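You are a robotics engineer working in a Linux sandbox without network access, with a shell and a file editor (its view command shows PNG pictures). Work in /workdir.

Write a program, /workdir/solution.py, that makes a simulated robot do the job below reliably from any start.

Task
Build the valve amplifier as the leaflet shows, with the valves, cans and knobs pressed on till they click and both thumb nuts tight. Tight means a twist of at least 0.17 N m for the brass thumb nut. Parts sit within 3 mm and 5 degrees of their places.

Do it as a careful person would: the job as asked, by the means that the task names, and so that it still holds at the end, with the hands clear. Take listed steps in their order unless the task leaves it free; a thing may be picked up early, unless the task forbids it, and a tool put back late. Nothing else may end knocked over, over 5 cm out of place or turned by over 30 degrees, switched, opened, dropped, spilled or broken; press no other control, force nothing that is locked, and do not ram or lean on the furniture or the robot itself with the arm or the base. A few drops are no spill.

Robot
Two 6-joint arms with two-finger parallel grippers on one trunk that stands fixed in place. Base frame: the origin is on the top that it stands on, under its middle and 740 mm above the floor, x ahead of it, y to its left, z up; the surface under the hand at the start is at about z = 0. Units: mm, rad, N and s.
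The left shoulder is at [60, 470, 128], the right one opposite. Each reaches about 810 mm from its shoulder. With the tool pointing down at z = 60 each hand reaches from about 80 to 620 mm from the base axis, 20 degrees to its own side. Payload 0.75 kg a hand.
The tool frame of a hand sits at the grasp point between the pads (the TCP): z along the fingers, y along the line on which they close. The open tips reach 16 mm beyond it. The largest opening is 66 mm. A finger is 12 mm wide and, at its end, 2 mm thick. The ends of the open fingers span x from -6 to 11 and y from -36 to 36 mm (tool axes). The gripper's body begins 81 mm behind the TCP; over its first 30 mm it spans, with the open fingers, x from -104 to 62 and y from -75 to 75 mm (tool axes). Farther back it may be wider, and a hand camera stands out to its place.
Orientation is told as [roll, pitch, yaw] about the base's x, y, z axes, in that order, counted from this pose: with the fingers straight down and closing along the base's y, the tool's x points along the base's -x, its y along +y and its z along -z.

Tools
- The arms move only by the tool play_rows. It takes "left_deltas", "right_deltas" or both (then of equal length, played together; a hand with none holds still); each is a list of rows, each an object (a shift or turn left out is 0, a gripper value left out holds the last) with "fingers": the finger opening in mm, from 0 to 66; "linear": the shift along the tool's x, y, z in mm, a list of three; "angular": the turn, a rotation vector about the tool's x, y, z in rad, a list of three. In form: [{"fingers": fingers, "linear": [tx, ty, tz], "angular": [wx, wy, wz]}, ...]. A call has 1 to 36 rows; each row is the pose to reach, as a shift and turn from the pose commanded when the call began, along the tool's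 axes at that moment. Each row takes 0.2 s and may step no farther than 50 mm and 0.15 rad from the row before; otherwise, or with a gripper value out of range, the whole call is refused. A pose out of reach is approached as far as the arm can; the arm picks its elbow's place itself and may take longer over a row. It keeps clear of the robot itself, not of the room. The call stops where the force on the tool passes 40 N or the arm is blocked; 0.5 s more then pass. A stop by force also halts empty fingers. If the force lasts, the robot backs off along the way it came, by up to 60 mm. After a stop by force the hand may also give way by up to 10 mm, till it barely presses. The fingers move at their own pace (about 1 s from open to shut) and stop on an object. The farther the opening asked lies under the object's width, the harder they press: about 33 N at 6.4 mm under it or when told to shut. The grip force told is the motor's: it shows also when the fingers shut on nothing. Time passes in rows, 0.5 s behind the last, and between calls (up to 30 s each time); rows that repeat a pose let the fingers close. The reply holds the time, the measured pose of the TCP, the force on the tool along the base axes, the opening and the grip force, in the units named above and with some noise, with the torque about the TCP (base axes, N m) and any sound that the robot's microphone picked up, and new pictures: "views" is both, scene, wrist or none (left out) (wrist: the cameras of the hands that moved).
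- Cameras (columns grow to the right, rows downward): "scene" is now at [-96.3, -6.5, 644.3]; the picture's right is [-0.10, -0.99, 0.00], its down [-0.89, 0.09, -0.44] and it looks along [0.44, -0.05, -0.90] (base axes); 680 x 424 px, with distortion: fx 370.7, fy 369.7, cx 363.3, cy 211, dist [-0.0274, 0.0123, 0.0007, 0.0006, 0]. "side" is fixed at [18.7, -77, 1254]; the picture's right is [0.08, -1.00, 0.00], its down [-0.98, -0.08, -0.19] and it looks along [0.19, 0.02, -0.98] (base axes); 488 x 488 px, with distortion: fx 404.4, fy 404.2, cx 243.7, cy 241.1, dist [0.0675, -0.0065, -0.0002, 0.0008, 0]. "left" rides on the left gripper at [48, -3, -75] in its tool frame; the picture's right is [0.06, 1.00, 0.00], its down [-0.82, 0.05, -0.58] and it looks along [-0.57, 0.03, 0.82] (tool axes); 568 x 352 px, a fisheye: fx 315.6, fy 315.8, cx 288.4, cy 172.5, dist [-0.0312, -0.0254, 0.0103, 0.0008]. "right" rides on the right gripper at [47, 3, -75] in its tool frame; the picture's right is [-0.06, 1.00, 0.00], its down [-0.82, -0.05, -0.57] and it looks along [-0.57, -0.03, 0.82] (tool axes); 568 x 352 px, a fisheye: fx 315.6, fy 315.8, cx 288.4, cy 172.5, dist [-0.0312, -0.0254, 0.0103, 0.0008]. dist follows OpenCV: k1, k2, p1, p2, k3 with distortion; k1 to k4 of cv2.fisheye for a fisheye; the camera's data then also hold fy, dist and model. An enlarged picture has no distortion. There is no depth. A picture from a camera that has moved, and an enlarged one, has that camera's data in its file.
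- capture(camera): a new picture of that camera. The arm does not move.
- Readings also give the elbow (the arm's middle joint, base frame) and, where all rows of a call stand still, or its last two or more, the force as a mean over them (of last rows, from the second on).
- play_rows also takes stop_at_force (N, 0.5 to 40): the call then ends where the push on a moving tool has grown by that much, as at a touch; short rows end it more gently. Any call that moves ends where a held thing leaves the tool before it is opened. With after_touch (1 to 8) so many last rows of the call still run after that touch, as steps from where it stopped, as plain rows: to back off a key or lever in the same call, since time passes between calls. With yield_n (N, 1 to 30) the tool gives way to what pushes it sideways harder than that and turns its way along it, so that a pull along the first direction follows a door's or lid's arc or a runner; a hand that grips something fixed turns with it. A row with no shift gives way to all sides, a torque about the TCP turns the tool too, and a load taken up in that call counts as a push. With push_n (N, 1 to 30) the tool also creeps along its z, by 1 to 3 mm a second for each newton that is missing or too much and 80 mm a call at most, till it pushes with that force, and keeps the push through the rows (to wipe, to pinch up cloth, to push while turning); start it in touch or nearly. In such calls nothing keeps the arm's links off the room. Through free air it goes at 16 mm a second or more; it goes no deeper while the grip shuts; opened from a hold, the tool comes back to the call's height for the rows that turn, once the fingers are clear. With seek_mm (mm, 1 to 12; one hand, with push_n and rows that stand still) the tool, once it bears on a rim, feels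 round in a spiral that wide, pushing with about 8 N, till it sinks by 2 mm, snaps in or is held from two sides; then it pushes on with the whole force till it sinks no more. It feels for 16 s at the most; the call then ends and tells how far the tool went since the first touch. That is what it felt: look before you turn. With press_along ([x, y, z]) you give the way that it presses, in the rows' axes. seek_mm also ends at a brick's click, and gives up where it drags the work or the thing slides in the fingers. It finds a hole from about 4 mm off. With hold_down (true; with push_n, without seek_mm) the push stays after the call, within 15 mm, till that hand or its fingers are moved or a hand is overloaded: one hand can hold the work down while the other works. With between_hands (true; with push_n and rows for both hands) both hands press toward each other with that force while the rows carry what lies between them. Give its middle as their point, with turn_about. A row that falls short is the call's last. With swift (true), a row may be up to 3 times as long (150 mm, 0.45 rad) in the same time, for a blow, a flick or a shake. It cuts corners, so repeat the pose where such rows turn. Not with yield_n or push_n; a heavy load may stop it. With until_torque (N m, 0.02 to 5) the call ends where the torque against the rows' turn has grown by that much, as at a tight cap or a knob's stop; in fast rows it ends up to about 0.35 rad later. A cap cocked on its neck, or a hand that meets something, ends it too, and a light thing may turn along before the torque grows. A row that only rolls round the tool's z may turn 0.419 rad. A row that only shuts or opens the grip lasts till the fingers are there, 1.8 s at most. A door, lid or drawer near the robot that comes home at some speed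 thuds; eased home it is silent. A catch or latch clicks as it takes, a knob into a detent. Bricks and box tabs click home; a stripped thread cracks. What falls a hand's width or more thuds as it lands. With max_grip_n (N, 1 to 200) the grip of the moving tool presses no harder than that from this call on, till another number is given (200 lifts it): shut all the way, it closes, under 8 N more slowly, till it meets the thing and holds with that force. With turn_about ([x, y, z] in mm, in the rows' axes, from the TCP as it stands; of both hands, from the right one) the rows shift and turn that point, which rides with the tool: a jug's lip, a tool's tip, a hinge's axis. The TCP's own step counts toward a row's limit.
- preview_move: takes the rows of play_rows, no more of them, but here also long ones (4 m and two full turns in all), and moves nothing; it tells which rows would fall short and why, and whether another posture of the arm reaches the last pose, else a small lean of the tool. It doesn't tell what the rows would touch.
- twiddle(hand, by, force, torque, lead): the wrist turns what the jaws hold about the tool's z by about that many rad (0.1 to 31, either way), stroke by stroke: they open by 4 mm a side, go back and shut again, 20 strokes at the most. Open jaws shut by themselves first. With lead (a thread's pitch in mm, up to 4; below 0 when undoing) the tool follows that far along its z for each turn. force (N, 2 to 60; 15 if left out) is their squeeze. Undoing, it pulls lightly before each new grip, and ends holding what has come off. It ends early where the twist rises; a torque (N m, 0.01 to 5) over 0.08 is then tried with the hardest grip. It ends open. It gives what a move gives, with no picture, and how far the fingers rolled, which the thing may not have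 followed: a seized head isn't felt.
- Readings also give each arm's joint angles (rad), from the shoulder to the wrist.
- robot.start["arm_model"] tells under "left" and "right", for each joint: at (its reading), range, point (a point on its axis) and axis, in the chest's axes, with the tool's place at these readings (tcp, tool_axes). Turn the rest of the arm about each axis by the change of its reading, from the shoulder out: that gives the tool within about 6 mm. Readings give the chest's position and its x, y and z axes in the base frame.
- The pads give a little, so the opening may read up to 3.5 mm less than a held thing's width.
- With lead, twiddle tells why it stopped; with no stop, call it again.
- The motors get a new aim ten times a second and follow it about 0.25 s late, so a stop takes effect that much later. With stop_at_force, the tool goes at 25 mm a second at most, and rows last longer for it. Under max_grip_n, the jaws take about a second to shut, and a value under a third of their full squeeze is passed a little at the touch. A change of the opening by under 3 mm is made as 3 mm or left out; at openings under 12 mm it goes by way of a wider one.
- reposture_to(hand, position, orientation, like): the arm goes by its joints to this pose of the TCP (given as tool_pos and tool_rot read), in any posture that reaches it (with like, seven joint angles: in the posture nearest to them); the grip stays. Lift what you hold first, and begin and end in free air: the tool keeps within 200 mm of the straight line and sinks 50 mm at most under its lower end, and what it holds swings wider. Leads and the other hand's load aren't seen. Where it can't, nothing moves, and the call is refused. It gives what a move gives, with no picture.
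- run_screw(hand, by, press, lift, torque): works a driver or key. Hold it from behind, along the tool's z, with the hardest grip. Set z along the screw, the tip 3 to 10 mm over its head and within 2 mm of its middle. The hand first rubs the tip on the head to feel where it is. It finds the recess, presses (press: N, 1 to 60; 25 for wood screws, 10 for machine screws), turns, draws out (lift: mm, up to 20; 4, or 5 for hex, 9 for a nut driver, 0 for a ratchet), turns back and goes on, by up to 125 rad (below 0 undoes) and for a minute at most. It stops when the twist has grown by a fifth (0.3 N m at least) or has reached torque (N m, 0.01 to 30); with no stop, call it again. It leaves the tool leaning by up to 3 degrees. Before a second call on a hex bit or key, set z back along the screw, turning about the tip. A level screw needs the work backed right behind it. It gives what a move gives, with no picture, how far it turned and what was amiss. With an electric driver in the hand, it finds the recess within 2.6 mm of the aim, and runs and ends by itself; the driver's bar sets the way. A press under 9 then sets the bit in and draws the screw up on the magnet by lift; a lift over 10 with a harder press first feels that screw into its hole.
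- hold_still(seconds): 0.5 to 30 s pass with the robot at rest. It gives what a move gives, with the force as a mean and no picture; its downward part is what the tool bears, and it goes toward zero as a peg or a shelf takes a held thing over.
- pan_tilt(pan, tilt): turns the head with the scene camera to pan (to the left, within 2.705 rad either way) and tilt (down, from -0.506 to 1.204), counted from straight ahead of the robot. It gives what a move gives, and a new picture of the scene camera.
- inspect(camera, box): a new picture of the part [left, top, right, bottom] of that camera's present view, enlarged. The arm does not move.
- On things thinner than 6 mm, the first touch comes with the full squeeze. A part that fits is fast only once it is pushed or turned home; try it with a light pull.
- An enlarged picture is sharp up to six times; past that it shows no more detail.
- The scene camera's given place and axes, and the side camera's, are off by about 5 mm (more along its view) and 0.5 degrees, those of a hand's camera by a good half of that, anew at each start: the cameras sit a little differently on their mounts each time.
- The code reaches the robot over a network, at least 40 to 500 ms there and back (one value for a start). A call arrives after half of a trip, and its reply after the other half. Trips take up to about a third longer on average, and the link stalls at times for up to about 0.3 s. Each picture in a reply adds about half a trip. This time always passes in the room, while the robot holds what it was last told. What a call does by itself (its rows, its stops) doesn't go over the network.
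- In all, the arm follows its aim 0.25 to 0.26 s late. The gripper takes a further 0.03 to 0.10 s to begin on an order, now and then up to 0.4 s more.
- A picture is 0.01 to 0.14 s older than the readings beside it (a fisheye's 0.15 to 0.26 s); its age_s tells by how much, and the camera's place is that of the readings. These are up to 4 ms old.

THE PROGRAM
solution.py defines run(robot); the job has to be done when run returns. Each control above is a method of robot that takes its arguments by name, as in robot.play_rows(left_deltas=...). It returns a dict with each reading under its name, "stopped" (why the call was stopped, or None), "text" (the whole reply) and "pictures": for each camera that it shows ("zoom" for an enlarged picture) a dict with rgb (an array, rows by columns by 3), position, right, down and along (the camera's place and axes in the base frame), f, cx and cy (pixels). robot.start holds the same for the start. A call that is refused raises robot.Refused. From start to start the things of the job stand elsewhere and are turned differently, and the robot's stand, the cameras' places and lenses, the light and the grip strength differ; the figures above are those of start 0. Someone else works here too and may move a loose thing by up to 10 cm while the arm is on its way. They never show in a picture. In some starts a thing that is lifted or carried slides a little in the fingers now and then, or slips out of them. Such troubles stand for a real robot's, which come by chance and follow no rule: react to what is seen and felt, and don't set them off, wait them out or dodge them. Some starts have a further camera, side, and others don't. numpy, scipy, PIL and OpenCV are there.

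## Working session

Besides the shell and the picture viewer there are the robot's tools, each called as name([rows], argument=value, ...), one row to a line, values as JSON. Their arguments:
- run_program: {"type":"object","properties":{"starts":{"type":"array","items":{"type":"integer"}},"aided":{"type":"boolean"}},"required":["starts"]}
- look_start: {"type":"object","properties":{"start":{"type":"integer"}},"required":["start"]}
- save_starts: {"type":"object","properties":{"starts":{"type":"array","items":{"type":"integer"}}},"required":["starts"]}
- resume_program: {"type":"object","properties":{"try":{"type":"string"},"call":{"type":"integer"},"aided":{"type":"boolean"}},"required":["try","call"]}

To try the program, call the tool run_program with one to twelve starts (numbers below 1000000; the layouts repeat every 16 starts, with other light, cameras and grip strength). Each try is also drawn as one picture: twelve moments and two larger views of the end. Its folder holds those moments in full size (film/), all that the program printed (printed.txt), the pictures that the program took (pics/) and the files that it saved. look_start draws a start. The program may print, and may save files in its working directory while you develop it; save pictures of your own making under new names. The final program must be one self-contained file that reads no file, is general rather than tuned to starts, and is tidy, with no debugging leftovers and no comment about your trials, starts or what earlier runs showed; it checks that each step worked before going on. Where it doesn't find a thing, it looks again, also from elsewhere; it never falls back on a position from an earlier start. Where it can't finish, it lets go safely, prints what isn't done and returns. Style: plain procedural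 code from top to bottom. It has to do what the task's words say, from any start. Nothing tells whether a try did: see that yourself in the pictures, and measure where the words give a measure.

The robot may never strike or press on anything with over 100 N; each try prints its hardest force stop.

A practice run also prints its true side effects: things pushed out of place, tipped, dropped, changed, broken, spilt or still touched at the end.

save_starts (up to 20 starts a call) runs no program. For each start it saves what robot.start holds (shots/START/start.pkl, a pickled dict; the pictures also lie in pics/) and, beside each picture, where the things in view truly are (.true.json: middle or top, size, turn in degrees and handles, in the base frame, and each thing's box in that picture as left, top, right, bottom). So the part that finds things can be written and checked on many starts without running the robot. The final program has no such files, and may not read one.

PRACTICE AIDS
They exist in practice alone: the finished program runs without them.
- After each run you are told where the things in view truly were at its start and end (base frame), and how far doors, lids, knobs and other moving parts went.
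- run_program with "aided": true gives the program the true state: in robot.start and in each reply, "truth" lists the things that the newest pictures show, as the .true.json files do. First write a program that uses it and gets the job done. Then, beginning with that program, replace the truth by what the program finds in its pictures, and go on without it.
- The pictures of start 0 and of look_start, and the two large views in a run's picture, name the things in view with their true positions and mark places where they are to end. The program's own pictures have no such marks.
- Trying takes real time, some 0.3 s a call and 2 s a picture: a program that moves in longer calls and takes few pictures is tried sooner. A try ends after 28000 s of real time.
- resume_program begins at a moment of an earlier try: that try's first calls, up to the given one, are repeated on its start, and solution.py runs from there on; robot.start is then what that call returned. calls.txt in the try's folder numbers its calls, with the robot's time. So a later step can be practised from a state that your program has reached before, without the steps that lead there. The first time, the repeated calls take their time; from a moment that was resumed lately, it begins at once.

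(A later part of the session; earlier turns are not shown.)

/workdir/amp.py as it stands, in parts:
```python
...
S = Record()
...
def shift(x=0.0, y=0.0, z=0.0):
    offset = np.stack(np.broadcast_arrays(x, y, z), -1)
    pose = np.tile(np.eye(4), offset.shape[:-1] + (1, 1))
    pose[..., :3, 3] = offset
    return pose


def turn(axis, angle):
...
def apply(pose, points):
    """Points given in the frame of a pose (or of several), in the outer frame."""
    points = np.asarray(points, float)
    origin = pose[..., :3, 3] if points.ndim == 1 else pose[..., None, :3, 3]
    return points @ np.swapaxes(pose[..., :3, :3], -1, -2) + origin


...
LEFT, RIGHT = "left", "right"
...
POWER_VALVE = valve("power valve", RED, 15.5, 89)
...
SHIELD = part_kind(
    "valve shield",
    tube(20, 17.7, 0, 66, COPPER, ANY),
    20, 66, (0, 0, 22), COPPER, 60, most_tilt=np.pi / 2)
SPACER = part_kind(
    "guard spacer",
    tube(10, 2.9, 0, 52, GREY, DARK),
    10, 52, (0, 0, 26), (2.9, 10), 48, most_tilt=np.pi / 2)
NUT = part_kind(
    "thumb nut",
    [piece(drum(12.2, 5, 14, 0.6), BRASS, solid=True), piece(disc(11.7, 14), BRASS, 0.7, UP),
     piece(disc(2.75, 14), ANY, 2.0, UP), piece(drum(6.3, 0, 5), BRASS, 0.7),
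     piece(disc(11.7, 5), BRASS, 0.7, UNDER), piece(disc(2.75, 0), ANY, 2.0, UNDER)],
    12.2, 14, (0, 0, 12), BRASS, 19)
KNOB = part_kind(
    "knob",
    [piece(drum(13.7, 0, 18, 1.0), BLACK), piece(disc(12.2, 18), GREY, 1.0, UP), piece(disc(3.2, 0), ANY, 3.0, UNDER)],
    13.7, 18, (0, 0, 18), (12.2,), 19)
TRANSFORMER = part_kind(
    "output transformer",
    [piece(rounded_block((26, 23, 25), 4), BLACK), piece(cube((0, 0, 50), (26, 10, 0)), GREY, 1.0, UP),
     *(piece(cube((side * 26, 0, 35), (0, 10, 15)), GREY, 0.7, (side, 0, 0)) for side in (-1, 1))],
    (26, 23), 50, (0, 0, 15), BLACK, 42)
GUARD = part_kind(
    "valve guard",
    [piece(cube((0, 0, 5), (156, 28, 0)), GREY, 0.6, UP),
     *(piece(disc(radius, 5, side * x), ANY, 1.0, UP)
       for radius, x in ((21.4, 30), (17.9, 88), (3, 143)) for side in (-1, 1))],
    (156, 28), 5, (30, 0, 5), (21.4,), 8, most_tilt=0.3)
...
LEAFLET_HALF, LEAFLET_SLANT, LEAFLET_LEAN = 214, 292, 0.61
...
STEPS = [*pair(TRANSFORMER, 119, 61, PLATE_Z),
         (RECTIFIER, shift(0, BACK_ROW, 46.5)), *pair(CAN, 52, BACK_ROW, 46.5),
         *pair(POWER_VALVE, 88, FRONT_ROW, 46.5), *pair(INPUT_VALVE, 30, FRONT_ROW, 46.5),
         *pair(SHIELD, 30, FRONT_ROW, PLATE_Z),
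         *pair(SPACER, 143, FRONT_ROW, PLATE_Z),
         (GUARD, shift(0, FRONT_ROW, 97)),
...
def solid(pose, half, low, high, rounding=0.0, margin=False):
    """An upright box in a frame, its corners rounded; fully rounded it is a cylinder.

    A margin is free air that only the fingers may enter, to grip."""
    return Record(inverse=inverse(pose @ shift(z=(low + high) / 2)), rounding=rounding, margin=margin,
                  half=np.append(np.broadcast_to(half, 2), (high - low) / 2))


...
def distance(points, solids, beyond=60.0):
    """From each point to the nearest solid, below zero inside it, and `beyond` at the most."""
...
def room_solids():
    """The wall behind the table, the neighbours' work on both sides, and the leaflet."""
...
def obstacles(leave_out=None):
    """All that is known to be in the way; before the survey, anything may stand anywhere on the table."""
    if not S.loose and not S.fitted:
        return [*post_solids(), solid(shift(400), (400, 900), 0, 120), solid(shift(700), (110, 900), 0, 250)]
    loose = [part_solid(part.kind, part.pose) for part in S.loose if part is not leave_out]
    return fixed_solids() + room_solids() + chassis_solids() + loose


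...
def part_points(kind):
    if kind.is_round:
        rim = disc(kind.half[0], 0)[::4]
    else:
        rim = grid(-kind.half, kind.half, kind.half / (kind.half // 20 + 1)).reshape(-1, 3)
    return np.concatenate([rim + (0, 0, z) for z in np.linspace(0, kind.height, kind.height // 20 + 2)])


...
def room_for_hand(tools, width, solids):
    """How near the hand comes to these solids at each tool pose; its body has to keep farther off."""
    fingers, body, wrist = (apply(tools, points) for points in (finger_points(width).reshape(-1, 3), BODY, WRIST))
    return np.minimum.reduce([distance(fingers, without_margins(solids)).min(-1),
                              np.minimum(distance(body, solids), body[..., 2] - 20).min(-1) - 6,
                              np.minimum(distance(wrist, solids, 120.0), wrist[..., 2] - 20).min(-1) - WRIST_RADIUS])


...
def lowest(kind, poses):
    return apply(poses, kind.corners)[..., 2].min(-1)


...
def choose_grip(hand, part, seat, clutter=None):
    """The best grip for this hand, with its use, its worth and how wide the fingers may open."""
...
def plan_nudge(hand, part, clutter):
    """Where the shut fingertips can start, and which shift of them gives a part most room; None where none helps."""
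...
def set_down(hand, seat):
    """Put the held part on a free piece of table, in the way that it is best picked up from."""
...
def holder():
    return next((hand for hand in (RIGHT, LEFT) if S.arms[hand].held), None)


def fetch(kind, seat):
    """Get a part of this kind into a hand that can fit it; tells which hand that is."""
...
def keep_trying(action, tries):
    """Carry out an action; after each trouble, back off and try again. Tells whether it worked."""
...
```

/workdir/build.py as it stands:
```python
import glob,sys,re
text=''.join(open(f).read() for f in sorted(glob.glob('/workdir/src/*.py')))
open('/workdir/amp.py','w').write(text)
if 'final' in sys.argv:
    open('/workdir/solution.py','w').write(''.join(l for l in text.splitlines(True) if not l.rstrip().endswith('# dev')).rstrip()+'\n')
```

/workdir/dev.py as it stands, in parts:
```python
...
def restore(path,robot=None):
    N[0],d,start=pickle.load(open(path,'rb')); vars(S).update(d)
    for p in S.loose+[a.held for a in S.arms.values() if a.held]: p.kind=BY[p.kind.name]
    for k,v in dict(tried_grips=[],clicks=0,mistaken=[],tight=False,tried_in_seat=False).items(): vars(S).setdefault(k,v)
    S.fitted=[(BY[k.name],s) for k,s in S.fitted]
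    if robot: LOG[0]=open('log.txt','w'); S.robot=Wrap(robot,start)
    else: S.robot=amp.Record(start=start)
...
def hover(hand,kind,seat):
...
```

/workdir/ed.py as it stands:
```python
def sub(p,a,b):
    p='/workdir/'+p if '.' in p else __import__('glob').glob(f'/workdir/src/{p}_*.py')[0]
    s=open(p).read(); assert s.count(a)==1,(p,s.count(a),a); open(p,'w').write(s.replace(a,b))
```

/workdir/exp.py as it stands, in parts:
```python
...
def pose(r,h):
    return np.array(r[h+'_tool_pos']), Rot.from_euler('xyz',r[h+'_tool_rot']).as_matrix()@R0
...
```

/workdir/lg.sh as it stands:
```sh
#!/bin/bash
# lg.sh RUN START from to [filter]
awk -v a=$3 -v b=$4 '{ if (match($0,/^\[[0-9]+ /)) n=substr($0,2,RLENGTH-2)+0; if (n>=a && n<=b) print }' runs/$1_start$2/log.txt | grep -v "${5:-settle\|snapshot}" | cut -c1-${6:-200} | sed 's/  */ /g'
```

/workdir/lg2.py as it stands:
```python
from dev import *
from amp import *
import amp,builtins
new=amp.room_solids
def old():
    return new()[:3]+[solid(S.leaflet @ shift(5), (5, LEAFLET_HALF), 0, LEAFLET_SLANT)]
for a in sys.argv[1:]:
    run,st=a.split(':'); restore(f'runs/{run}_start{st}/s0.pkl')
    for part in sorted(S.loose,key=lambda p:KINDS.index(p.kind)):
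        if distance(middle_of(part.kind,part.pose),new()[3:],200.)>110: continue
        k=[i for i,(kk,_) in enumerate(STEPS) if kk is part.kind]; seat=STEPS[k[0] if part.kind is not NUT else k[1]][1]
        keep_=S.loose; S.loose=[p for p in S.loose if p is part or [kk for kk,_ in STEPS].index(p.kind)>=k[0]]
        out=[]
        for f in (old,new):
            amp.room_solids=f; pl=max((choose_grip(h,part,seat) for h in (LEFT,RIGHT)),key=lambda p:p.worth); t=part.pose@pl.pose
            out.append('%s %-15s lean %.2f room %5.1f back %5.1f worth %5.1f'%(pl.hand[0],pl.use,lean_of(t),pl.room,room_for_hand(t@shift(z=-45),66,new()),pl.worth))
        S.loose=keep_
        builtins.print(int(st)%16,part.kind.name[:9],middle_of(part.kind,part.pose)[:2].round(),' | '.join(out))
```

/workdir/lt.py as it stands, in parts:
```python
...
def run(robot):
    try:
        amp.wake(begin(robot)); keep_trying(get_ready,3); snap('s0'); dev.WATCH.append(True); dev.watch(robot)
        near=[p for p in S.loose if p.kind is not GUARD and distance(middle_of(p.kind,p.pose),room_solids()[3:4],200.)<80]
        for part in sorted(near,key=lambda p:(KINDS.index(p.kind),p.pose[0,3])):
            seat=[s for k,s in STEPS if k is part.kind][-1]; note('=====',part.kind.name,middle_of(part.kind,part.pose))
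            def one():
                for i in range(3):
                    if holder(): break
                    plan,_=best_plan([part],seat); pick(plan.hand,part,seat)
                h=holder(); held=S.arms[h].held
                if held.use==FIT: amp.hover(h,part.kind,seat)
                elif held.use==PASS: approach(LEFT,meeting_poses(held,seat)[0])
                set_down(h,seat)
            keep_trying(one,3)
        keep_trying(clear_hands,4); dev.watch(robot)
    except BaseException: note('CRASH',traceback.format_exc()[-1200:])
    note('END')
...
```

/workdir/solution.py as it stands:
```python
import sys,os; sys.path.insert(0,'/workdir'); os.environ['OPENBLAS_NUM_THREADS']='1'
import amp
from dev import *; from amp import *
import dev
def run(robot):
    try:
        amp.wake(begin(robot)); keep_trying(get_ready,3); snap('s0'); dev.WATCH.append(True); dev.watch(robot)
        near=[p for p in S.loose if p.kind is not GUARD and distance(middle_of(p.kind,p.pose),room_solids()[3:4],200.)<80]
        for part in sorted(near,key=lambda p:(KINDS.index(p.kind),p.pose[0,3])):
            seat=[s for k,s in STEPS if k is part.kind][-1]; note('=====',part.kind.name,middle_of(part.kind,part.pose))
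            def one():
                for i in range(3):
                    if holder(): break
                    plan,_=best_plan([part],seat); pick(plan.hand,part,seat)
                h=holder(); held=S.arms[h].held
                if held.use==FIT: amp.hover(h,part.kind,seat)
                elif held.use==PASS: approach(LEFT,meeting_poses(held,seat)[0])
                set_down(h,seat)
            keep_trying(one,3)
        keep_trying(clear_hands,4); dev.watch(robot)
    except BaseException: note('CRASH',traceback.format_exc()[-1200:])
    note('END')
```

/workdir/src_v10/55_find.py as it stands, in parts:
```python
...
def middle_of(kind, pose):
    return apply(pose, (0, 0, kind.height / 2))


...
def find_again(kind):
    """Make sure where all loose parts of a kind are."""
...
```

```bash
cd /workdir && for s in 121 73 118 54 117 87 83 109; do echo "#### $s"; grep "=====\|LEAFLET\|TROUBLE\|grip \|nudge\|CRASH\|leaflet" runs/043_start$s/log.txt | grep -v PRINT | cut -c1-170; done; ./lg.sh 043 121 63 175 "settle\|snap\|PRINT\|survey" 190
```

```text
#### 121
[63 92s] leaflet 0.82 [ 528. -100.] -0.00
[63 92s] ===== output transformer [ 643.04 -369.95   25.  ]
[71 130s]   grip right to fit it 42.00 lean 0.39 0.39 room -9.61 -9.61 -9.61 cost 13.01 reach 0.37 534.71
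[74 138s]   nudge right 0 room 7.56 gain 0.00 way [0.96 0.28 0.  ] 3.00 tip 4.00 -0.35 -0.30 0.00 gap -27.52
[86 158s] LEAFLET moved px 0.35 118 [-0.33  0.06]
[86 162s] TROUBLE the output transformer slipped out of the right hand 
[98 182s]   grip right to fit it 42.00 lean 0.39 0.38 room -28.52 -28.52 -28.52 cost 15.66 reach 0.36 552.42
[101 204s]   nudge right 0 room -20.70 gain 0.00 way [0.92 0.38 0.  ] 3.00 tip 4.00 -0.35 -0.30 0.00 gap -44.99
[101 204s] TROUBLE there is no room to grip the output transformer 
[112 222s]   grip right to fit it 42.00 lean 0.39 0.39 room -28.91 -28.91 -28.91 cost 15.58 reach 0.36 551.88
[115 231s]   nudge right 0 room -20.92 gain 0.00 way [0.3  0.95 0.  ] 3.00 tip 4.00 -0.35 -0.30 0.00 gap -20.17
[115 231s] TROUBLE there is no room to grip the output transformer 
[115 231s] ===== rectifier valve [475.79 114.12  16.  ]
[124 249s]   grip left to move it 81.00 lean 1.57 0.03 room 17.26 5.00 6.44 cost 22.18 reach 0.25 571.53
[140 278s] TROUBLE the rectifier valve slipped out of the left hand 
[150 296s] TROUBLE the rectifier valve is not where it was thought to be 
[159 321s] TROUBLE the rectifier valve is not where it was thought to be 
[159 321s] ===== input valve [519.   172.82  14.5 ]
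[167 340s]   grip left to hand it over 21.00 lean 1.57 0.01 room 9.40 9.40 21.08 cost 1.08 reach 0.33 557.15
[173 359s] TROUBLE the input valve has been moved 
[182 377s] TROUBLE the input valve is not where it was thought to be 
[191 400s] TROUBLE the input valve is not where it was thought to be 
[191 400s] ===== thumb nut [ 481.05 -302.9     7.  ]
[200 420s]   grip right to fit it 19.00 lean 0.00 0.00 room 16.44 11.00 12.49 cost 2.74 reach 0.65 464.55
#### 73
[63 85s] leaflet 0.83 [ 544. -100.] -0.00
[63 85s] ===== output transformer [ 660.51 -369.19   25.  ]
[71 124s]   grip right to fit it 42.00 lean 0.39 0.39 room -11.24 -11.24 -11.24 cost 12.85 reach 0.36 533.68
[74 132s]   nudge right 0 room 5.67 gain 0.00 way [-0.24  0.97  0.  ] 3.00 tip 4.00 -0.35 -0.30 0.00 gap -2.25
[105 189s] ===== input valve [534.71 173.08  14.5 ]
[114 201s]   grip left to hand it over 21.00 lean 1.57 0.01 room 8.93 1.00 8.68 cost 1.09 reach 0.33 556.82
[144 258s] ===== thumb nut [ 498.18 -302.71    7.  ]
[154 272s]   grip right to fit it 19.00 lean 0.00 0.01 room 7.49 7.49 14.26 cost 2.58 reach 0.65 464.87
#### 118
[63 104s] leaflet 0.76 [ 536. -144.] -0.05
[63 104s] ===== output transformer [ 466.81 -353.04   25.  ]
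[71 146s]   grip right to fit it 42.00 lean 0.00 0.01 room 33.06 30.00 30.00 cost 0.00 reach 0.73 422.06
[102 208s] ===== power valve [567.72 137.9   15.5 ]
[112 224s]   grip left to hand it over 19.02 lean 1.77 0.18 room 15.68 15.68 30.00 cost 3.04 reach 0.41 537.42
[140 291s] ===== thumb nut [ 557.5  -424.62    7.  ]
[149 308s]   grip right to fit it 19.00 lean 0.00 0.01 room -1.31 -1.31 16.48 cost 0.00 reach 0.56 497.27
[180 376s] ===== thumb nut [ 615.75 -420.47    7.  ]
[188 389s]   grip right to move it 19.00 lean 0.39 0.38 room 5.22 5.22 5.22 cost 29.80 reach 0.33 551.93
#### 54
[63 99s] leaflet 0.77 [ 540. -140.] -0.05
[63 99s] ===== output transformer [ 471.21 -349.8    25.  ]
[71 140s]   grip right to fit it 42.00 lean 0.00 0.01 room 32.74 30.00 30.00 cost 0.00 reach 0.73 423.56
[97 188s] ===== power valve [572.99 141.11  15.5 ]
[107 204s]   grip left to hand it over 19.02 lean 1.77 0.19 room 14.27 14.27 30.00 cost 3.06 reach 0.43 535.02
[134 264s] ===== thumb nut [ 561.8  -421.54    7.  ]
[143 278s]   grip right to fit it 19.00 lean 0.00 0.01 room 1.75 1.75 17.40 cost 0.00 reach 0.56 496.70
[171 338s] ===== thumb nut [ 620.07 -417.55    7.  ]
[180 351s]   grip right to move it 19.00 lean 0.39 0.39 room 7.67 7.67 7.67 cost 29.80 reach 0.32 553.81
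#### 117
[63 109s] leaflet 0.82 [ 532. -104.] -0.03
[63 109s] ===== output transformer [ 630.77 -392.12   25.  ]
[71 155s]   grip right to fit it 42.00 lean 0.26 0.26 room 4.02 4.02 4.02 cost 16.91 reach 0.07 578.04
[105 241s] ===== rectifier valve [488.97 142.89  49.5 ]
[115 257s]   grip left to fit it 87.00 lean 0.39 0.39 room 54.00 40.60 43.42 cost 7.80 reach 0.34 547.29
[148 329s] ===== thumb nut [ 487.58 -309.41    7.  ]
[157 344s]   grip right to fit it 19.00 lean 0.00 0.00 room 11.68 11.68 29.00 cost 0.00 reach 0.69 452.23
#### 87
[63 92s] leaflet 0.81 [ 552. -100.] -0.00
[63 92s] ===== output transformer [ 607.74 -371.46   25.  ]
[71 132s]   grip right to fit it 42.00 lean 0.39 0.39 room 5.20 5.20 7.69 cost 7.80 reach 0.42 469.62
[101 194s] ===== input valve [631.93 187.37  14.5 ]
[110 211s]   grip left to hand it over 21.00 lean 1.57 0.39 room 11.17 11.17 15.75 cost 3.42 reach 0.23 573.66
[138 272s] ===== guard spacer [ 517.73 -322.81   26.  ]
[148 285s]   grip right to fit it 48.00 lean 0.00 0.00 room 18.67 18.67 30.00 cost 0.00 reach 0.68 470.88
#### 83
[63 93s] leaflet 0.75 [ 560. -108.] -0.03
[63 93s] ===== rectifier valve [505.94 101.14  16.  ]
[71 132s]   grip left to hand it over 56.00 lean 1.57 0.03 room 0.92 0.92 1.13 cost 2.97 reach 0.29 565.72
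[99 186s] ===== valve shield [ 609.23 -389.81   33.  ]
[108 202s]   grip right to fit it 60.00 lean 0.13 0.13 room 9.48 9.48 25.22 cost 2.60 reach 0.41 546.89
[137 255s] ===== knob [ 480.9  -303.21    9.  ]
[145 265s]   grip right to fit it 19.00 lean 0.00 0.02 room 15.77 15.77 19.09 cost 0.00 reach 0.71 445.46
#### 109
[63 91s] leaflet 0.86 [488. -96.] -0.00
[63 91s] ===== output transformer [ 534.46 -356.1    25.  ]
[71 132s]   grip right to fit it 42.00 lean 0.26 0.26 room 11.05 11.05 15.05 cost 5.20 reach 0.60 489.61
[101 194s] ===== capacitor can [433.77 106.55  15.  ]
[111 209s]   grip left to move it 56.00 lean 1.57 0.00 room 17.08 8.56 9.00 cost 22.03 reach 0.39 544.82
[135 254s] ===== input valve [483.13 180.72  14.5 ]
[143 265s]   grip left to hand it over 21.00 lean 1.57 0.01 room 10.41 10.41 27.00 cost 1.10 reach 0.45 527.27
[170 323s] ===== knob [ 424.67 -315.74    9.  ]
[179 338s]   grip right to fit it 19.00 lean 0.00 0.03 room 12.63 12.63 22.89 cost 0.00 reach 0.66 398.87
[63 92s] leaflet 0.82 [ 528. -100.] -0.00
[63 92s] ===== output transformer [ 643.04 -369.95 25. ]
[63 92s] travel right [ 635.13 -380.6 145.47] cost 0.00 touch 0 3 [54. 22.34]
[66 127s] travel right [ 616.56 -451.93 110.24] cost 0.00 touch 0 3 [22.34 36.68]
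[69 130s] examined output transformer 0.58 125.06 14 [ 644.14 -370.67 25.06] [ 1.1 -0.72 0.06] [0. 0. 1.]
[71 130s] grip right to fit it 42.00 lean 0.39 0.39 room -9.61 -9.61 -9.61 cost 13.01 reach 0.37 534.71
[71 130s] travel right [ 628.06 -381.95 264.28] cost 0.00 touch 0 3 [36.68 54. ]
[74 138s] nudge right 0 room 7.56 gain 0.00 way [0.96 0.28 0. ] 3.00 tip 4.00 -0.35 -0.30 0.00 gap -27.52
[74 138s] travel right [ 632.31 -385.32 100.08] cost 11.09 touch 0 3 [54. 15.5]
[80 150s] last look 0.52 [ 0.01 0.06 -0.11]
[83 155s] reached [ 1.06 -1.15 -0.95] True
[84 156s] closed right 51.80 [-17.69 1.12 39.75]
[85 158s] turn 19.27 15.00 0.47 [1.09 0.67 1.09 0.28 1.59 1.02]
[85 158s] travel right [225.76 -9.37 118.49] cost 27.06 touch 0 3 [ 1.36 28. ]
[86 158s] LEAFLET moved px 0.35 118 [-0.33 0.06]
[86 162s] TROUBLE the output transformer slipped out of the right hand 
[89 166s] travel right [ 223.73 -465.44 306.32] cost 0.00 touch 0 3 [38.52 54. ]
[90 171s] travel right [ 637.33 -382.15 145.41] cost 0.00 touch 0 3 [54. 32.62]
[93 178s] travel right [ 653.56 -446.22 119.21] cost 0.00 touch 0 3 [26.33 32.04]
[96 182s] examined output transformer 0.61 136.21 14 [ 647.8 -342.98 24.82] [ 3.65 27.62 -0.14] [0.01 0. 1. ]
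[98 182s] grip right to fit it 42.00 lean 0.39 0.38 room -28.52 -28.52 -28.52 cost 15.66 reach 0.36 552.42
[98 182s] travel right [ 628.7 -351.76 263.92] cost 5.70 touch 0 3 [32.04 48.92]
[101 204s] nudge right 0 room -20.70 gain 0.00 way [0.92 0.38 0. ] 3.00 tip 4.00 -0.35 -0.30 0.00 gap -44.99
[101 204s] TROUBLE there is no room to grip the output transformer 
[103 208s] travel right [ 223.73 -465.44 306.32] cost 0.00 touch 0 3 [54. 54.]
[104 213s] travel right [ 639.45 -365.49 143.61] cost 0.00 touch 0 3 [54. 12.87]
[107 219s] travel right [ 635.55 -427.68 110.64] cost 0.00 touch 0 3 [12.87 32.48]
[110 222s] examined output transformer 0.58 126.43 14 [ 648.12 -342.84 24.73] [ 0.32 0.15 -0.09] [0. 0. 1.]
[112 222s] grip right to fit it 42.00 lean 0.39 0.39 room -28.91 -28.91 -28.91 cost 15.58 reach 0.36 551.88
[112 222s] travel right [ 629.35 -355.34 263.7 ] cost 4.95 touch 0 3 [32.48 50.92]
[115 231s] nudge right 0 room -20.92 gain 0.00 way [0.3 0.95 0. ] 3.00 tip 4.00 -0.35 -0.30 0.00 gap -20.17
[115 231s] TROUBLE there is no room to grip the output transformer 
[115 231s] ===== rectifier valve [475.79 114.12 16. ]
[115 231s] travel right [ 223.73 -465.44 306.32] cost 0.00 touch 0 3 [50.92 54. ]
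[116 239s] travel left [479.3 125.28 127.99] cost 0.00 touch 0 3 [54. 54.]
[119 244s] travel left [415.9 127.07 110.47] cost 0.00 touch 0 3 [54. 41.22]
[122 249s] examined rectifier valve 0.58 114.99 3 [475.73 114.67 16. ] [-0.06 0.55 -0. ] [-0.03 -1. -0.03]
[124 249s] grip left to move it 81.00 lean 1.57 0.03 room 17.26 5.00 6.44 cost 22.18 reach 0.25 571.53
[124 249s] travel left [471.18 75.79 82.09] cost 0.00 touch 0 3 [41.22 23.65]
[130 262s] last look 0.64 [ 0.11 -0.06 -0.97]
[133 268s] reached [ 0.77 -0.13 -2.03] True
[134 269s] closed left 29.20 [-81.71 -0.46 6.74]
[139 271s] set down left [155. 125. 16.] [0.71 0.71 0. ] [0.71 0.71 0. ] 43.20 [ 0. 0. -1.] 8
[139 271s] travel left [174.85 142.8 78.86] cost 4.20 touch 0 3 [ 0.04 13.4 ]
[140 278s] TROUBLE the rectifier valve slipped out of the left hand 
[143 281s] travel left [226.23 473.89 305.15] cost 0.00 touch 0 3 [54. 54.]
[144 285s] travel left [481.74 124.58 127.03] cost 0.00 touch 0 3 [54. 52.77]
[147 291s] travel left [413.56 107.95 108.6 ] cost 0.00 touch 0 3 [52.77 42.75]
[150 296s] examined rectifier valve 0.17 -5.57 3 [475.31 133.51 66.48] [-0.53 18.9 51.45] [-0.02 -0.88 0.47]
[150 296s] TROUBLE the rectifier valve is not where it was thought to be 
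[152 307s] travel left [226.23 473.89 305.15] cost 0.00 touch 0 3 [54. 54.]
[153 311s] travel left [482.77 123.82 127.04] cost 0.00 touch 0 3 [54. 50.7]
[156 316s] travel left [412.12 110.43 107.77] cost 0.00 touch 0 3 [50.7 44.56]
[159 321s] examined rectifier valve 0.17 -4.40 3 [478.35 160.36 82.63] [ 2.51 45.75 67.6 ] [0.07 0.43 0.9 ]
[159 321s] TROUBLE the rectifier valve is not where it was thought to be 
[159 321s] ===== input valve [519. 172.82 14.5 ]
[159 321s] travel left [519.99 184.33 125.31] cost 0.00 touch 0 3 [44.56 49.9 ]
[162 335s] travel left [458.15 160.97 107.06] cost 0.00 touch 0 3 [49.9 41.35]
[165 340s] examined input valve 0.38 49.03 3 [519.52 171.52 14.4 ] [ 0.52 -1.31 -0.1 ] [-0.22 0.98 -0.01]
[167 340s] grip left to hand it over 21.00 lean 1.57 0.01 room 9.40 9.40 21.08 cost 1.08 reach 0.33 557.15
[167 340s] travel left [520.22 152.17 81.38] cost 3.45 touch 0 3 [41.35 21.46]
[173 359s] last look 0.04 [-0.03 0.02 0.73]
[173 359s] TROUBLE the input valve has been moved 
[175 362s] travel left [226.23 473.89 305.15] cost 0.00 touch 0 3 [34.76 54. ]
```

```bash
cd /workdir && sed -n '84,88p' runs/043_start121/acts.txt | cut -c1-250; cat > lg3.py <<'E'
from dev import *
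from amp import *
import amp,builtins
restore('runs/043_start121/s0.pkl'); S.loose=S.loose[:1]; rnd=np.random.default_rng(0)
foot=S.leaflet@turn(Y,-LEAFLET_LEAN); slab=[solid(foot@shift(85),(85,LEAFLET_HALF),0,50)]
clutter=Record(corner=np.zeros(2),gaps=np.full((5,5),30.))
amp.note=lambda *a:0
for kind,side,lying in ((TRANSFORMER,-1,0),(SHIELD,-1,0),(SPACER,-1,0),(NUT,-1,0),(KNOB,-1,0),(SHIELD,-1,1),(POWER_VALVE,1,1),(POWER_VALVE,-1,1)):
    seat=[s for k,s in STEPS if k is kind][-1]; row=[]
    for gap in (2,15):
        for X in (30,70,110):
            r=''
            for yaw in np.arange(3)*(np.pi/2/3 if kind is TRANSFORMER else np.pi/3):
                p=turn(Z,yaw)@turn(Y,lying*np.pi/2)@shift(z=-kind.height/2); p=shift(z=-lowest(kind,p))@p
                y=LEAFLET_HALF+gap+(-side*apply(p,part_points(kind))[:,1]).max(); part=Record(kind=kind,pose=foot@shift(X,side*y)@p,score=.5); S.loose=[part]
                pl=max((choose_grip(h,part,seat) for h in (LEFT,RIGHT)),key=lambda p:p.worth)
                if pl.worth==-np.inf: r+='R'; continue
                back=room_for_hand(part.pose@pl.pose@shift(z=-45),66,obstacles())
                if pl.gap<-5 and plan_nudge(pl.hand,part,clutter): r+='n'
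                elif pl.room<-10 or back<-8: r+='X'
                else: r+='.' if pl.room>0 else 't'
            row.append(r)
        row.append('|')
    builtins.print('%-20s'%kind.name,side,lying,' '.join(row))
E
time python3 lg3.py
```

```text
84 play_rows {'right_deltas': 1, 'fingers': 0.0} t=156.5 p=[653.2, -363.9, 40.9] F=[-7.0, -1.3, 0.8] w=51.8 g=33.1 stop=None 
85 play_rows {'right_deltas': 5} t=158.2 p=[648.0, -365.8, 62.9] F=[1.9, -0.2, -5.8] w=51.8 g=32.8 stop=None 
86 play_rows {'right_deltas': 36} t=162.1 p=[653.6, -364.1, 159.3] F=[0.2, -0.1, -0.5] w=0.0 g=26.2 stop=stopped in row 6 (right hand): the held thing left the tool; the commanded  
87 play_rows {'right_deltas': 1, 'fingers': 12.0} t=163.3 p=[653.7, -364.1, 159.4] F=[-1.8, 0.2, -1.5] w=11.9 g=0.1 stop=None 
88 play_rows {'right_deltas': 5} t=165.0 p=[633.8, -375.0, 199.9] F=[7.8, 1.8, 0.4] w=11.9 g=0.1 stop=None 
output transformer   -1 0 ... .t. XXt | ... nn. Xt. |
valve shield         -1 0 ... ... ttt | ... ... ... |
guard spacer         -1 0 ... nnn XXX | ... nnn tXX |
thumb nut            -1 0 ... ttt XXX | ... ... XXX |
knob                 -1 0 ... ttt XXX | ... ... XXX |
valve shield         -1 1 ... t.. t.. | ... ... ... |
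power valve          1 1 t.. t.. X.. | ... ... t.. |
power valve          -1 1 t.. t.. X.. | ... ... t.. |
real	1m50.818s
user	1m44.327s
sys	0m6.212s
```

```bash
cd /workdir && python3 - <<'E'
from ed import sub
sub('60','''    if kind is not GUARD and (kind.plugs_in or pose[2, 2] < 0.97):
''','''    if kind is not GUARD and (kind.plugs_in or pose[2, 2] < 0.97 or distance(pose[:3, 3], room_solids()) < 50):
''')
E
python3 build.py; sed -i "s/else: r+='.' if pl.room>0 else 't'/else: r+=('.' if lean_of(part.pose@pl.pose)<.45 else 's') if pl.room>0 else 't'/" lg3.py; time python3 lg3.py;  python3 lg2.py 042:117 042:118 038:87 042:121 038:83 042:109 | awk '$0 ~ /output|thumb|shi/' | cut -d'|' -f1,2
```

```text
output transformer   -1 0 ... sss sss | ... ss. sss |
valve shield         -1 0 ... ... sss | ... ... sss |
guard spacer         -1 0 ... sss sss | ... sss sss |
thumb nut            -1 0 sss sss sss | sss sss sss |
knob                 -1 0 ... sss sss | ... sss sss |
valve shield         -1 1 sss tss tss | sss sss sss |
power valve          1 1 t.. t.. X.. | ... ... t.. |
power valve          -1 1 t.. t.. X.. | ... ... t.. |
5 output tr [ 631. -392.] r to fit it       lean 0.39 room   2.3 back  14.4 worth  -6.5 | r to fit it       lean 0.26 room  13.7 back  10.7 worth -17.6
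5 thumb nut [ 488. -309.] r to fit it       lean 0.00 room   8.6 back  19.4 worth   6.2 | r to fit it       lean 0.00 room  21.6 back  36.3 worth   5.9
6 output tr [ 467. -353.] r to fit it       lean 0.13 room  31.4 back  38.6 worth   2.2 | r to fit it       lean 0.13 room  31.4 back  38.6 worth   2.2
6 thumb nut [ 557. -425.] r to fit it       lean 0.00 room  14.6 back  -0.6 worth   5.8 | r to fit it       lean 0.00 room  16.3 back   1.3 worth  -0.0
6 thumb nut [ 616. -421.] r to fit it       lean 0.00 room   3.2 back -32.5 worth   1.6 | r to move it      lean 0.63 room  10.3 back  40.3 worth -23.0
7 output tr [ 608. -371.] r to fit it       lean 0.26 room   4.7 back   6.9 worth  -1.4 | r to fit it       lean 0.39 room   8.7 back  21.4 worth  -4.5
9 output tr [ 643. -370.] r to fit it       lean 0.39 room   6.4 back  -8.1 worth  -7.4 | r to move it      lean 0.79 room   8.4 back  37.0 worth -25.8
9 valve shi [ 479. -390.] r to fit it       lean 0.00 room  51.9 back  54.0 worth   6.3 | r to fit it       lean 0.00 room  51.9 back  54.0 worth   6.3
9 thumb nut [ 481. -303.] r to fit it       lean 0.00 room  10.7 back  21.5 worth   3.5 | r to fit it       lean 0.00 room  23.6 back  34.4 worth   3.4
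3 valve shi [ 609. -390.] r to fit it       lean 0.00 room   7.1 back  -7.9 worth   6.1 | r to fit it       lean 0.13 room  25.4 back  17.6 worth   3.1
13 output tr [ 533. -357.] r to fit it       lean 0.00 room   7.3 back  -7.8 worth   5.8 | r to fit it       lean 0.13 room  19.2 back   9.9 worth   0.3
real	1m21.375s
user	1m11.441s
sys	0m9.374s
```

```bash
cd /workdir && python3 - <<'E'
s=open('lt.py').read()
a=s.index("            def one():"); b=s.index("        keep_trying(clear_hands")
s=s[:a]+'''            part.score=9; S.lost_at=middle_of(part.kind,part.pose)
            def one():
                if S.retrying and not holder(): find_again(part.kind)
                h=fetch(part.kind,seat); amp.hover(h,part.kind,seat); set_down(h,seat)
            keep_trying(one,4)
'''+s[b:]
s=s.replace("p.kind is not GUARD and","p.kind in (TRANSFORMER,NUT) and p.pose[0,3]>S.leaflet[0,3] and")
open('lt.py','w').write(s)
E
python3 lt.py; cat solution.py | tail -16; grep -n "def find_again" -A28 src/55_find.py | cut -d- -f2-
```

```text
from dev import *; from amp import *
import dev
def run(robot):
    try:
        amp.wake(begin(robot)); keep_trying(get_ready,3); snap('s0'); dev.WATCH.append(True); dev.watch(robot)
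        near=[p for p in S.loose if p.kind in (TRANSFORMER,NUT) and p.pose[0,3]>S.leaflet[0,3] and distance(middle_of(p.kind,p.pose),room_solids()[3:4],200.)<80]
        for part in sorted(near,key=lambda p:(KINDS.index(p.kind),p.pose[0,3])):
            seat=[s for k,s in STEPS if k is part.kind][-1]; note('=====',part.kind.name,middle_of(part.kind,part.pose))
            part.score=9; S.lost_at=middle_of(part.kind,part.pose)
            def one():
                if S.retrying and not holder(): find_again(part.kind)
                h=fetch(part.kind,seat); amp.hover(h,part.kind,seat); set_down(h,seat)
            keep_trying(one,4)
        keep_trying(clear_hands,4); dev.watch(robot)
    except BaseException: note('CRASH',traceback.format_exc()[-1200:])
    note('END')
345:def find_again(kind):
    """Make sure where all loose parts of a kind are."""
    survey()
    for part in known(kind):
        confirm(part)
    while len(known(kind)) < still_to_fit(kind):
        search(kind)
```

run_program(starts=[121,73,105,41,118,54,102])

```text
start 121: the program ran to its end; ended at 259 s after 152 calls; force stops 0; side effects: none; picture: runs/044_start121/film.png
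truly, at the start (base frame, mm): amplifier chassis middle [295.0, -129.0, 57.0], turned 89.0 degrees; valve guard middle [473.0, -103.0, 19.0], turned -88.0 degrees; output transformer middle [654.0, -369.0, 25.0], turned 121.0 degrees; valve shield middle [490.0, -390.0, 33.0], turned -100.0 degrees; guard spacer middle [338.0, -422.0, 26.0], turned 149.0 degrees; output transformer middle [271.0, -398.0, 25.0], turned 41.0 degrees; valve shield middle [190.0, -457.0, 33.0], turned 109.0 degrees; guard spacer middle [418.0, -444.0, 26.0], turned -91.0 degrees; rectifier valve middle [484.0, 115.0, 16.0], turned -92.0 degrees; capacitor can middle [504.0, 307.0, 15.0], turned 15.0 degrees; capacitor can middle [509.0, 235.0, 15.0], turned 78.0 degrees; input valve middle [527.0, 172.0, 15.0], turned -174.0 degrees; input valve middle [246.0, 142.0, 15.0], turned -148.0 degrees; power valve middle [138.0, 13.0, 15.0], turned -112.0 degrees; power valve middle [170.0, 259.0, 15.0], turned -159.0 degrees; brass thumb nut middle [145.0, -334.0, 7.0], turned 113.0 degrees
truly, at the end (base frame, mm): amplifier chassis middle [295.0, -129.0, 57.0], turned 89.0 degrees; valve guard middle [473.0, -103.0, 19.0], turned -88.0 degrees; output transformer middle [148.0, -105.0, 25.0], turned 91.0 degrees; valve shield middle [490.0, -390.0, 33.0], turned -100.0 degrees; guard spacer middle [338.0, -422.0, 26.0], turned 149.0 degrees; output transformer middle [147.0, -187.0, 25.0], turned 90.0 degrees; valve shield middle [190.0, -457.0, 33.0], turned 109.0 degrees; guard spacer middle [418.0, -444.0, 26.0], turned -91.0 degrees; rectifier valve middle [484.0, 115.0, 16.0], turned -92.0 degrees; capacitor can middle [504.0, 307.0, 15.0], turned 15.0 degrees; capacitor can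 middle [509.0, 235.0, 15.0], turned 78.0 degrees; input valve middle [527.0, 172.0, 15.0], turned -174.0 degrees; input valve middle [246.0, 142.0, 15.0], turned -148.0 degrees; power valve middle [138.0, 13.0, 15.0], turned -112.0 degrees; power valve middle [170.0, 259.0, 15.0], turned -159.0 degrees; brass thumb nut middle [145.0, -334.0, 7.0], turned 113.0 degrees

start 73: the program ran to its end; ended at 257 s after 155 calls; force stops 0; side effects: none; picture: runs/044_start73/film.png
truly, at the start (base frame, mm): amplifier chassis middle [295.0, -129.0, 57.0], turned 89.0 degrees; valve guard middle [473.0, -103.0, 19.0], turned -88.0 degrees; output transformer middle [654.0, -369.0, 25.0], turned 121.0 degrees; valve shield middle [490.0, -390.0, 33.0], turned -100.0 degrees; guard spacer middle [338.0, -422.0, 26.0], turned 149.0 degrees; output transformer middle [271.0, -398.0, 25.0], turned 41.0 degrees; valve shield middle [190.0, -457.0, 33.0], turned 109.0 degrees; guard spacer middle [418.0, -444.0, 26.0], turned -91.0 degrees; rectifier valve middle [484.0, 115.0, 16.0], turned -92.0 degrees; capacitor can middle [504.0, 307.0, 15.0], turned 15.0 degrees; capacitor can middle [509.0, 235.0, 15.0], turned 78.0 degrees; input valve middle [527.0, 172.0, 15.0], turned -174.0 degrees; input valve middle [246.0, 142.0, 15.0], turned -148.0 degrees; power valve middle [138.0, 13.0, 15.0], turned -112.0 degrees; power valve middle [170.0, 259.0, 15.0], turned -159.0 degrees; brass thumb nut middle [145.0, -334.0, 7.0], turned 113.0 degrees
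truly, at the end (base frame, mm): amplifier chassis middle [295.0, -129.0, 57.0], turned 89.0 degrees; valve guard middle [473.0, -103.0, 19.0], turned -88.0 degrees; output transformer middle [140.0, -98.0, 25.0], turned 180.0 degrees; valve shield middle [490.0, -390.0, 33.0], turned -100.0 degrees; guard spacer middle [338.0, -422.0, 26.0], turned 149.0 degrees; output transformer middle [271.0, -398.0, 25.0], turned 41.0 degrees; valve shield middle [190.0, -457.0, 33.0], turned 109.0 degrees; guard spacer middle [418.0, -444.0, 26.0], turned -91.0 degrees; rectifier valve middle [484.0, 115.0, 16.0], turned -92.0 degrees; capacitor can middle [504.0, 307.0, 15.0], turned 15.0 degrees; capacitor can middle [509.0, 235.0, 15.0], turned 78.0 degrees; input valve middle [527.0, 172.0, 15.0], turned -174.0 degrees; input valve middle [246.0, 142.0, 15.0], turned -148.0 degrees; power valve middle [138.0, 13.0, 15.0], turned -112.0 degrees; power valve middle [170.0, 259.0, 15.0], turned -159.0 degrees; brass thumb nut middle [145.0, -334.0, 7.0], turned 113.0 degrees

start 105: the program ran to its end; ended at 328 s after 171 calls; force stops 0; side effects: none; picture: runs/044_start105/film.png
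truly, at the start (base frame, mm): amplifier chassis middle [295.0, -129.0, 57.0], turned 89.0 degrees; valve guard middle [473.0, -103.0, 19.0], turned -88.0 degrees; output transformer middle [654.0, -369.0, 25.0], turned 121.0 degrees; valve shield middle [490.0, -390.0, 33.0], turned -100.0 degrees; guard spacer middle [338.0, -422.0, 26.0], turned 149.0 degrees; output transformer middle [271.0, -398.0, 25.0], turned 41.0 degrees; valve shield middle [190.0, -457.0, 33.0], turned 109.0 degrees; guard spacer middle [418.0, -444.0, 26.0], turned -91.0 degrees; rectifier valve middle [484.0, 115.0, 16.0], turned -92.0 degrees; capacitor can middle [504.0, 307.0, 15.0], turned 15.0 degrees; capacitor can middle [509.0, 235.0, 15.0], turned 78.0 degrees; input valve middle [527.0, 172.0, 15.0], turned -174.0 degrees; input valve middle [246.0, 142.0, 15.0], turned -148.0 degrees; power valve middle [138.0, 13.0, 15.0], turned -112.0 degrees; power valve middle [170.0, 259.0, 15.0], turned -159.0 degrees; brass thumb nut middle [145.0, -334.0, 7.0], turned 113.0 degrees
truly, at the end (base frame, mm): amplifier chassis middle [295.0, -129.0, 57.0], turned 89.0 degrees; valve guard middle [473.0, -103.0, 19.0], turned -88.0 degrees; output transformer middle [136.0, -138.0, 25.0], turned 139.0 degrees; valve shield middle [490.0, -390.0, 33.0], turned -100.0 degrees; guard spacer middle [338.0, -422.0, 26.0], turned 149.0 degrees; output transformer middle [308.0, -370.0, 25.0], turned -45.0 degrees; valve shield middle [190.0, -457.0, 33.0], turned 109.0 degrees; guard spacer middle [418.0, -444.0, 26.0], turned -91.0 degrees; rectifier valve middle [484.0, 115.0, 16.0], turned -92.0 degrees; capacitor can middle [504.0, 307.0, 15.0], turned 15.0 degrees; capacitor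 can middle [509.0, 235.0, 15.0], turned 78.0 degrees; input valve middle [527.0, 172.0, 15.0], turned -174.0 degrees; input valve middle [246.0, 142.0, 15.0], turned -148.0 degrees; power valve middle [138.0, 13.0, 15.0], turned -112.0 degrees; power valve middle [170.0, 259.0, 15.0], turned -159.0 degrees; brass thumb nut middle [145.0, -334.0, 7.0], turned 113.0 degrees

start 41: the program ran to its end; ended at 272 s after 154 calls; force stops 0; side effects: none; picture: runs/044_start41/film.png
truly, at the start (base frame, mm): amplifier chassis middle [295.0, -129.0, 57.0], turned 89.0 degrees; valve guard middle [473.0, -103.0, 19.0], turned -88.0 degrees; output transformer middle [654.0, -369.0, 25.0], turned 121.0 degrees; valve shield middle [490.0, -390.0, 33.0], turned -100.0 degrees; guard spacer middle [338.0, -422.0, 26.0], turned 149.0 degrees; output transformer middle [271.0, -398.0, 25.0], turned 41.0 degrees; valve shield middle [190.0, -457.0, 33.0], turned 109.0 degrees; guard spacer middle [418.0, -444.0, 26.0], turned -91.0 degrees; rectifier valve middle [484.0, 115.0, 16.0], turned -92.0 degrees; capacitor can middle [504.0, 307.0, 15.0], turned 15.0 degrees; capacitor can middle [509.0, 235.0, 15.0], turned 78.0 degrees; input valve middle [527.0, 172.0, 15.0], turned -174.0 degrees; input valve middle [246.0, 142.0, 15.0], turned -148.0 degrees; power valve middle [138.0, 13.0, 15.0], turned -112.0 degrees; power valve middle [170.0, 259.0, 15.0], turned -159.0 degrees; brass thumb nut middle [145.0, -334.0, 7.0], turned 113.0 degrees
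truly, at the end (base frame, mm): amplifier chassis middle [295.0, -129.0, 57.0], turned 89.0 degrees; valve guard middle [473.0, -103.0, 19.0], turned -88.0 degrees; output transformer middle [141.0, -93.0, 25.0], turned 135.0 degrees; valve shield middle [490.0, -390.0, 33.0], turned -100.0 degrees; guard spacer middle [338.0, -422.0, 26.0], turned 149.0 degrees; output transformer middle [139.0, -185.0, 25.0], turned -90.0 degrees; valve shield middle [190.0, -457.0, 33.0], turned 109.0 degrees; guard spacer middle [418.0, -444.0, 26.0], turned -91.0 degrees; rectifier valve middle [484.0, 115.0, 16.0], turned -92.0 degrees; capacitor can middle [504.0, 307.0, 15.0], turned 15.0 degrees; capacitor can middle [509.0, 235.0, 15.0], turned 78.0 degrees; input valve middle [527.0, 172.0, 15.0], turned -174.0 degrees; input valve middle [246.0, 142.0, 15.0], turned -148.0 degrees; power valve middle [138.0, 13.0, 15.0], turned -112.0 degrees; power valve middle [170.0, 259.0, 15.0], turned -159.0 degrees; brass thumb nut middle [145.0, -334.0, 7.0], turned 113.0 degrees

start 118: the program ran to its end; ended at 420 s after 224 calls; force stops 0; side effects: none; picture: runs/044_start118/film.png
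truly, at the start (base frame, mm): amplifier chassis middle [315.0, -100.0, 57.0], turned -90.0 degrees; valve guard middle [475.0, -70.0, 19.0], turned -89.0 degrees; output transformer middle [469.0, -341.0, 25.0], turned 42.0 degrees; valve shield middle [326.0, -352.0, 33.0], turned 139.0 degrees; guard spacer middle [455.0, -423.0, 26.0], turned 20.0 degrees; output transformer middle [492.0, -492.0, 25.0], turned -44.0 degrees; valve shield middle [299.0, -424.0, 33.0], turned 164.0 degrees; guard spacer middle [397.0, -431.0, 26.0], turned -90.0 degrees; rectifier valve middle [376.0, 327.0, 16.0], turned 11.0 degrees; capacitor can middle [372.0, 128.0, 43.0], turned 178.0 degrees; capacitor can middle [213.0, 263.0, 15.0], turned 98.0 degrees; input valve middle [508.0, 296.0, 15.0], turned -164.0 degrees; input valve middle [113.0, 93.0, 15.0], turned -117.0 degrees; power valve middle [194.0, 146.0, 15.0], turned 102.0 degrees; power valve middle [565.0, 150.0, 15.0], turned -44.0 degrees; brass thumb nut middle [618.0, -407.0, 7.0], turned 3.0 degrees
truly, at the end (base frame, mm): amplifier chassis middle [315.0, -100.0, 57.0], turned -90.0 degrees; valve guard middle [475.0, -70.0, 19.0], turned -89.0 degrees; output transformer middle [469.0, -341.0, 25.0], turned 42.0 degrees; valve shield middle [326.0, -352.0, 33.0], turned 139.0 degrees; guard spacer middle [455.0, -423.0, 26.0], turned 20.0 degrees; output transformer middle [492.0, -492.0, 25.0], turned -44.0 degrees; valve shield middle [299.0, -424.0, 33.0], turned 164.0 degrees; guard spacer middle [397.0, -431.0, 26.0], turned -90.0 degrees; rectifier valve middle [376.0, 327.0, 16.0], turned 11.0 degrees; capacitor can middle [372.0, 128.0, 43.0], turned 178.0 degrees; capacitor can middle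 [213.0, 263.0, 15.0], turned 98.0 degrees; input valve middle [508.0, 296.0, 15.0], turned -164.0 degrees; input valve middle [113.0, 93.0, 15.0], turned -117.0 degrees; power valve middle [194.0, 146.0, 15.0], turned 102.0 degrees; power valve middle [565.0, 150.0, 15.0], turned -44.0 degrees; brass thumb nut middle [150.0, -105.0, 7.0], turned -165.0 degrees

start 54: the program ran to its end; ended at 346 s after 209 calls; force stops 0; side effects: none; picture: runs/044_start54/film.png
truly, at the start (base frame, mm): amplifier chassis middle [315.0, -100.0, 57.0], turned -90.0 degrees; valve guard middle [475.0, -70.0, 19.0], turned -89.0 degrees; output transformer middle [469.0, -341.0, 25.0], turned 42.0 degrees; valve shield middle [326.0, -352.0, 33.0], turned 139.0 degrees; guard spacer middle [455.0, -423.0, 26.0], turned 20.0 degrees; output transformer middle [492.0, -493.0, 25.0], turned -44.0 degrees; valve shield middle [298.0, -424.0, 33.0], turned 164.0 degrees; guard spacer middle [397.0, -431.0, 26.0], turned -90.0 degrees; rectifier valve middle [376.0, 327.0, 16.0], turned 11.0 degrees; capacitor can middle [372.0, 128.0, 43.0], turned 178.0 degrees; capacitor can middle [213.0, 263.0, 15.0], turned 98.0 degrees; input valve middle [508.0, 296.0, 15.0], turned -164.0 degrees; input valve middle [113.0, 93.0, 15.0], turned -117.0 degrees; power valve middle [194.0, 146.0, 15.0], turned 102.0 degrees; power valve middle [565.0, 150.0, 15.0], turned -44.0 degrees; brass thumb nut middle [617.0, -407.0, 7.0], turned 3.0 degrees
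truly, at the end (base frame, mm): amplifier chassis middle [315.0, -100.0, 57.0], turned -90.0 degrees; valve guard middle [475.0, -70.0, 19.0], turned -89.0 degrees; output transformer middle [469.0, -341.0, 25.0], turned 42.0 degrees; valve shield middle [326.0, -352.0, 33.0], turned 139.0 degrees; guard spacer middle [455.0, -423.0, 26.0], turned 20.0 degrees; output transformer middle [492.0, -493.0, 25.0], turned -44.0 degrees; valve shield middle [298.0, -424.0, 33.0], turned 164.0 degrees; guard spacer middle [397.0, -431.0, 26.0], turned -90.0 degrees; rectifier valve middle [376.0, 327.0, 16.0], turned 11.0 degrees; capacitor can middle [372.0, 128.0, 43.0], turned 178.0 degrees; capacitor can middle [213.0, 263.0, 15.0], turned 98.0 degrees; input valve middle [508.0, 296.0, 15.0], turned -164.0 degrees; input valve middle [113.0, 93.0, 15.0], turned -117.0 degrees; power valve middle [194.0, 146.0, 15.0], turned 102.0 degrees; power valve middle [565.0, 150.0, 15.0], turned -44.0 degrees; brass thumb nut middle [146.0, -210.0, 7.0], turned -163.0 degrees

start 102: the program ran to its end; ended at 338 s after 197 calls; force stops 0; side effects: none; picture: runs/044_start102/film.png
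truly, at the start (base frame, mm): amplifier chassis middle [315.0, -100.0, 57.0], turned -90.0 degrees; valve guard middle [475.0, -70.0, 19.0], turned -89.0 degrees; output transformer middle [469.0, -341.0, 25.0], turned 42.0 degrees; valve shield middle [326.0, -352.0, 33.0], turned 139.0 degrees; guard spacer middle [455.0, -423.0, 26.0], turned 20.0 degrees; output transformer middle [492.0, -492.0, 25.0], turned -44.0 degrees; valve shield middle [299.0, -424.0, 33.0], turned 164.0 degrees; guard spacer middle [397.0, -431.0, 26.0], turned -90.0 degrees; rectifier valve middle [376.0, 327.0, 16.0], turned 11.0 degrees; capacitor can middle [372.0, 128.0, 43.0], turned 178.0 degrees; capacitor can middle [213.0, 263.0, 15.0], turned 98.0 degrees; input valve middle [508.0, 296.0, 15.0], turned -164.0 degrees; input valve middle [113.0, 93.0, 15.0], turned -117.0 degrees; power valve middle [194.0, 146.0, 15.0], turned 102.0 degrees; power valve middle [565.0, 150.0, 15.0], turned -44.0 degrees; brass thumb nut middle [618.0, -407.0, 7.0], turned 3.0 degrees
truly, at the end (base frame, mm): amplifier chassis middle [315.0, -100.0, 57.0], turned -90.0 degrees; valve guard middle [475.0, -70.0, 19.0], turned -89.0 degrees; output transformer middle [469.0, -341.0, 25.0], turned 42.0 degrees; valve shield middle [326.0, -352.0, 33.0], turned 139.0 degrees; guard spacer middle [455.0, -423.0, 26.0], turned 20.0 degrees; output transformer middle [492.0, -492.0, 25.0], turned -44.0 degrees; valve shield middle [299.0, -424.0, 33.0], turned 164.0 degrees; guard spacer middle [397.0, -431.0, 26.0], turned -90.0 degrees; rectifier valve middle [376.0, 327.0, 16.0], turned 11.0 degrees; capacitor can middle [372.0, 128.0, 43.0], turned 178.0 degrees; capacitor can middle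 [213.0, 263.0, 15.0], turned 98.0 degrees; input valve middle [508.0, 296.0, 15.0], turned -164.0 degrees; input valve middle [113.0, 93.0, 15.0], turned -117.0 degrees; power valve middle [194.0, 146.0, 15.0], turned 102.0 degrees; power valve middle [565.0, 150.0, 15.0], turned -44.0 degrees; brass thumb nut middle [157.0, -215.0, 7.0], turned -160.0 degrees
```

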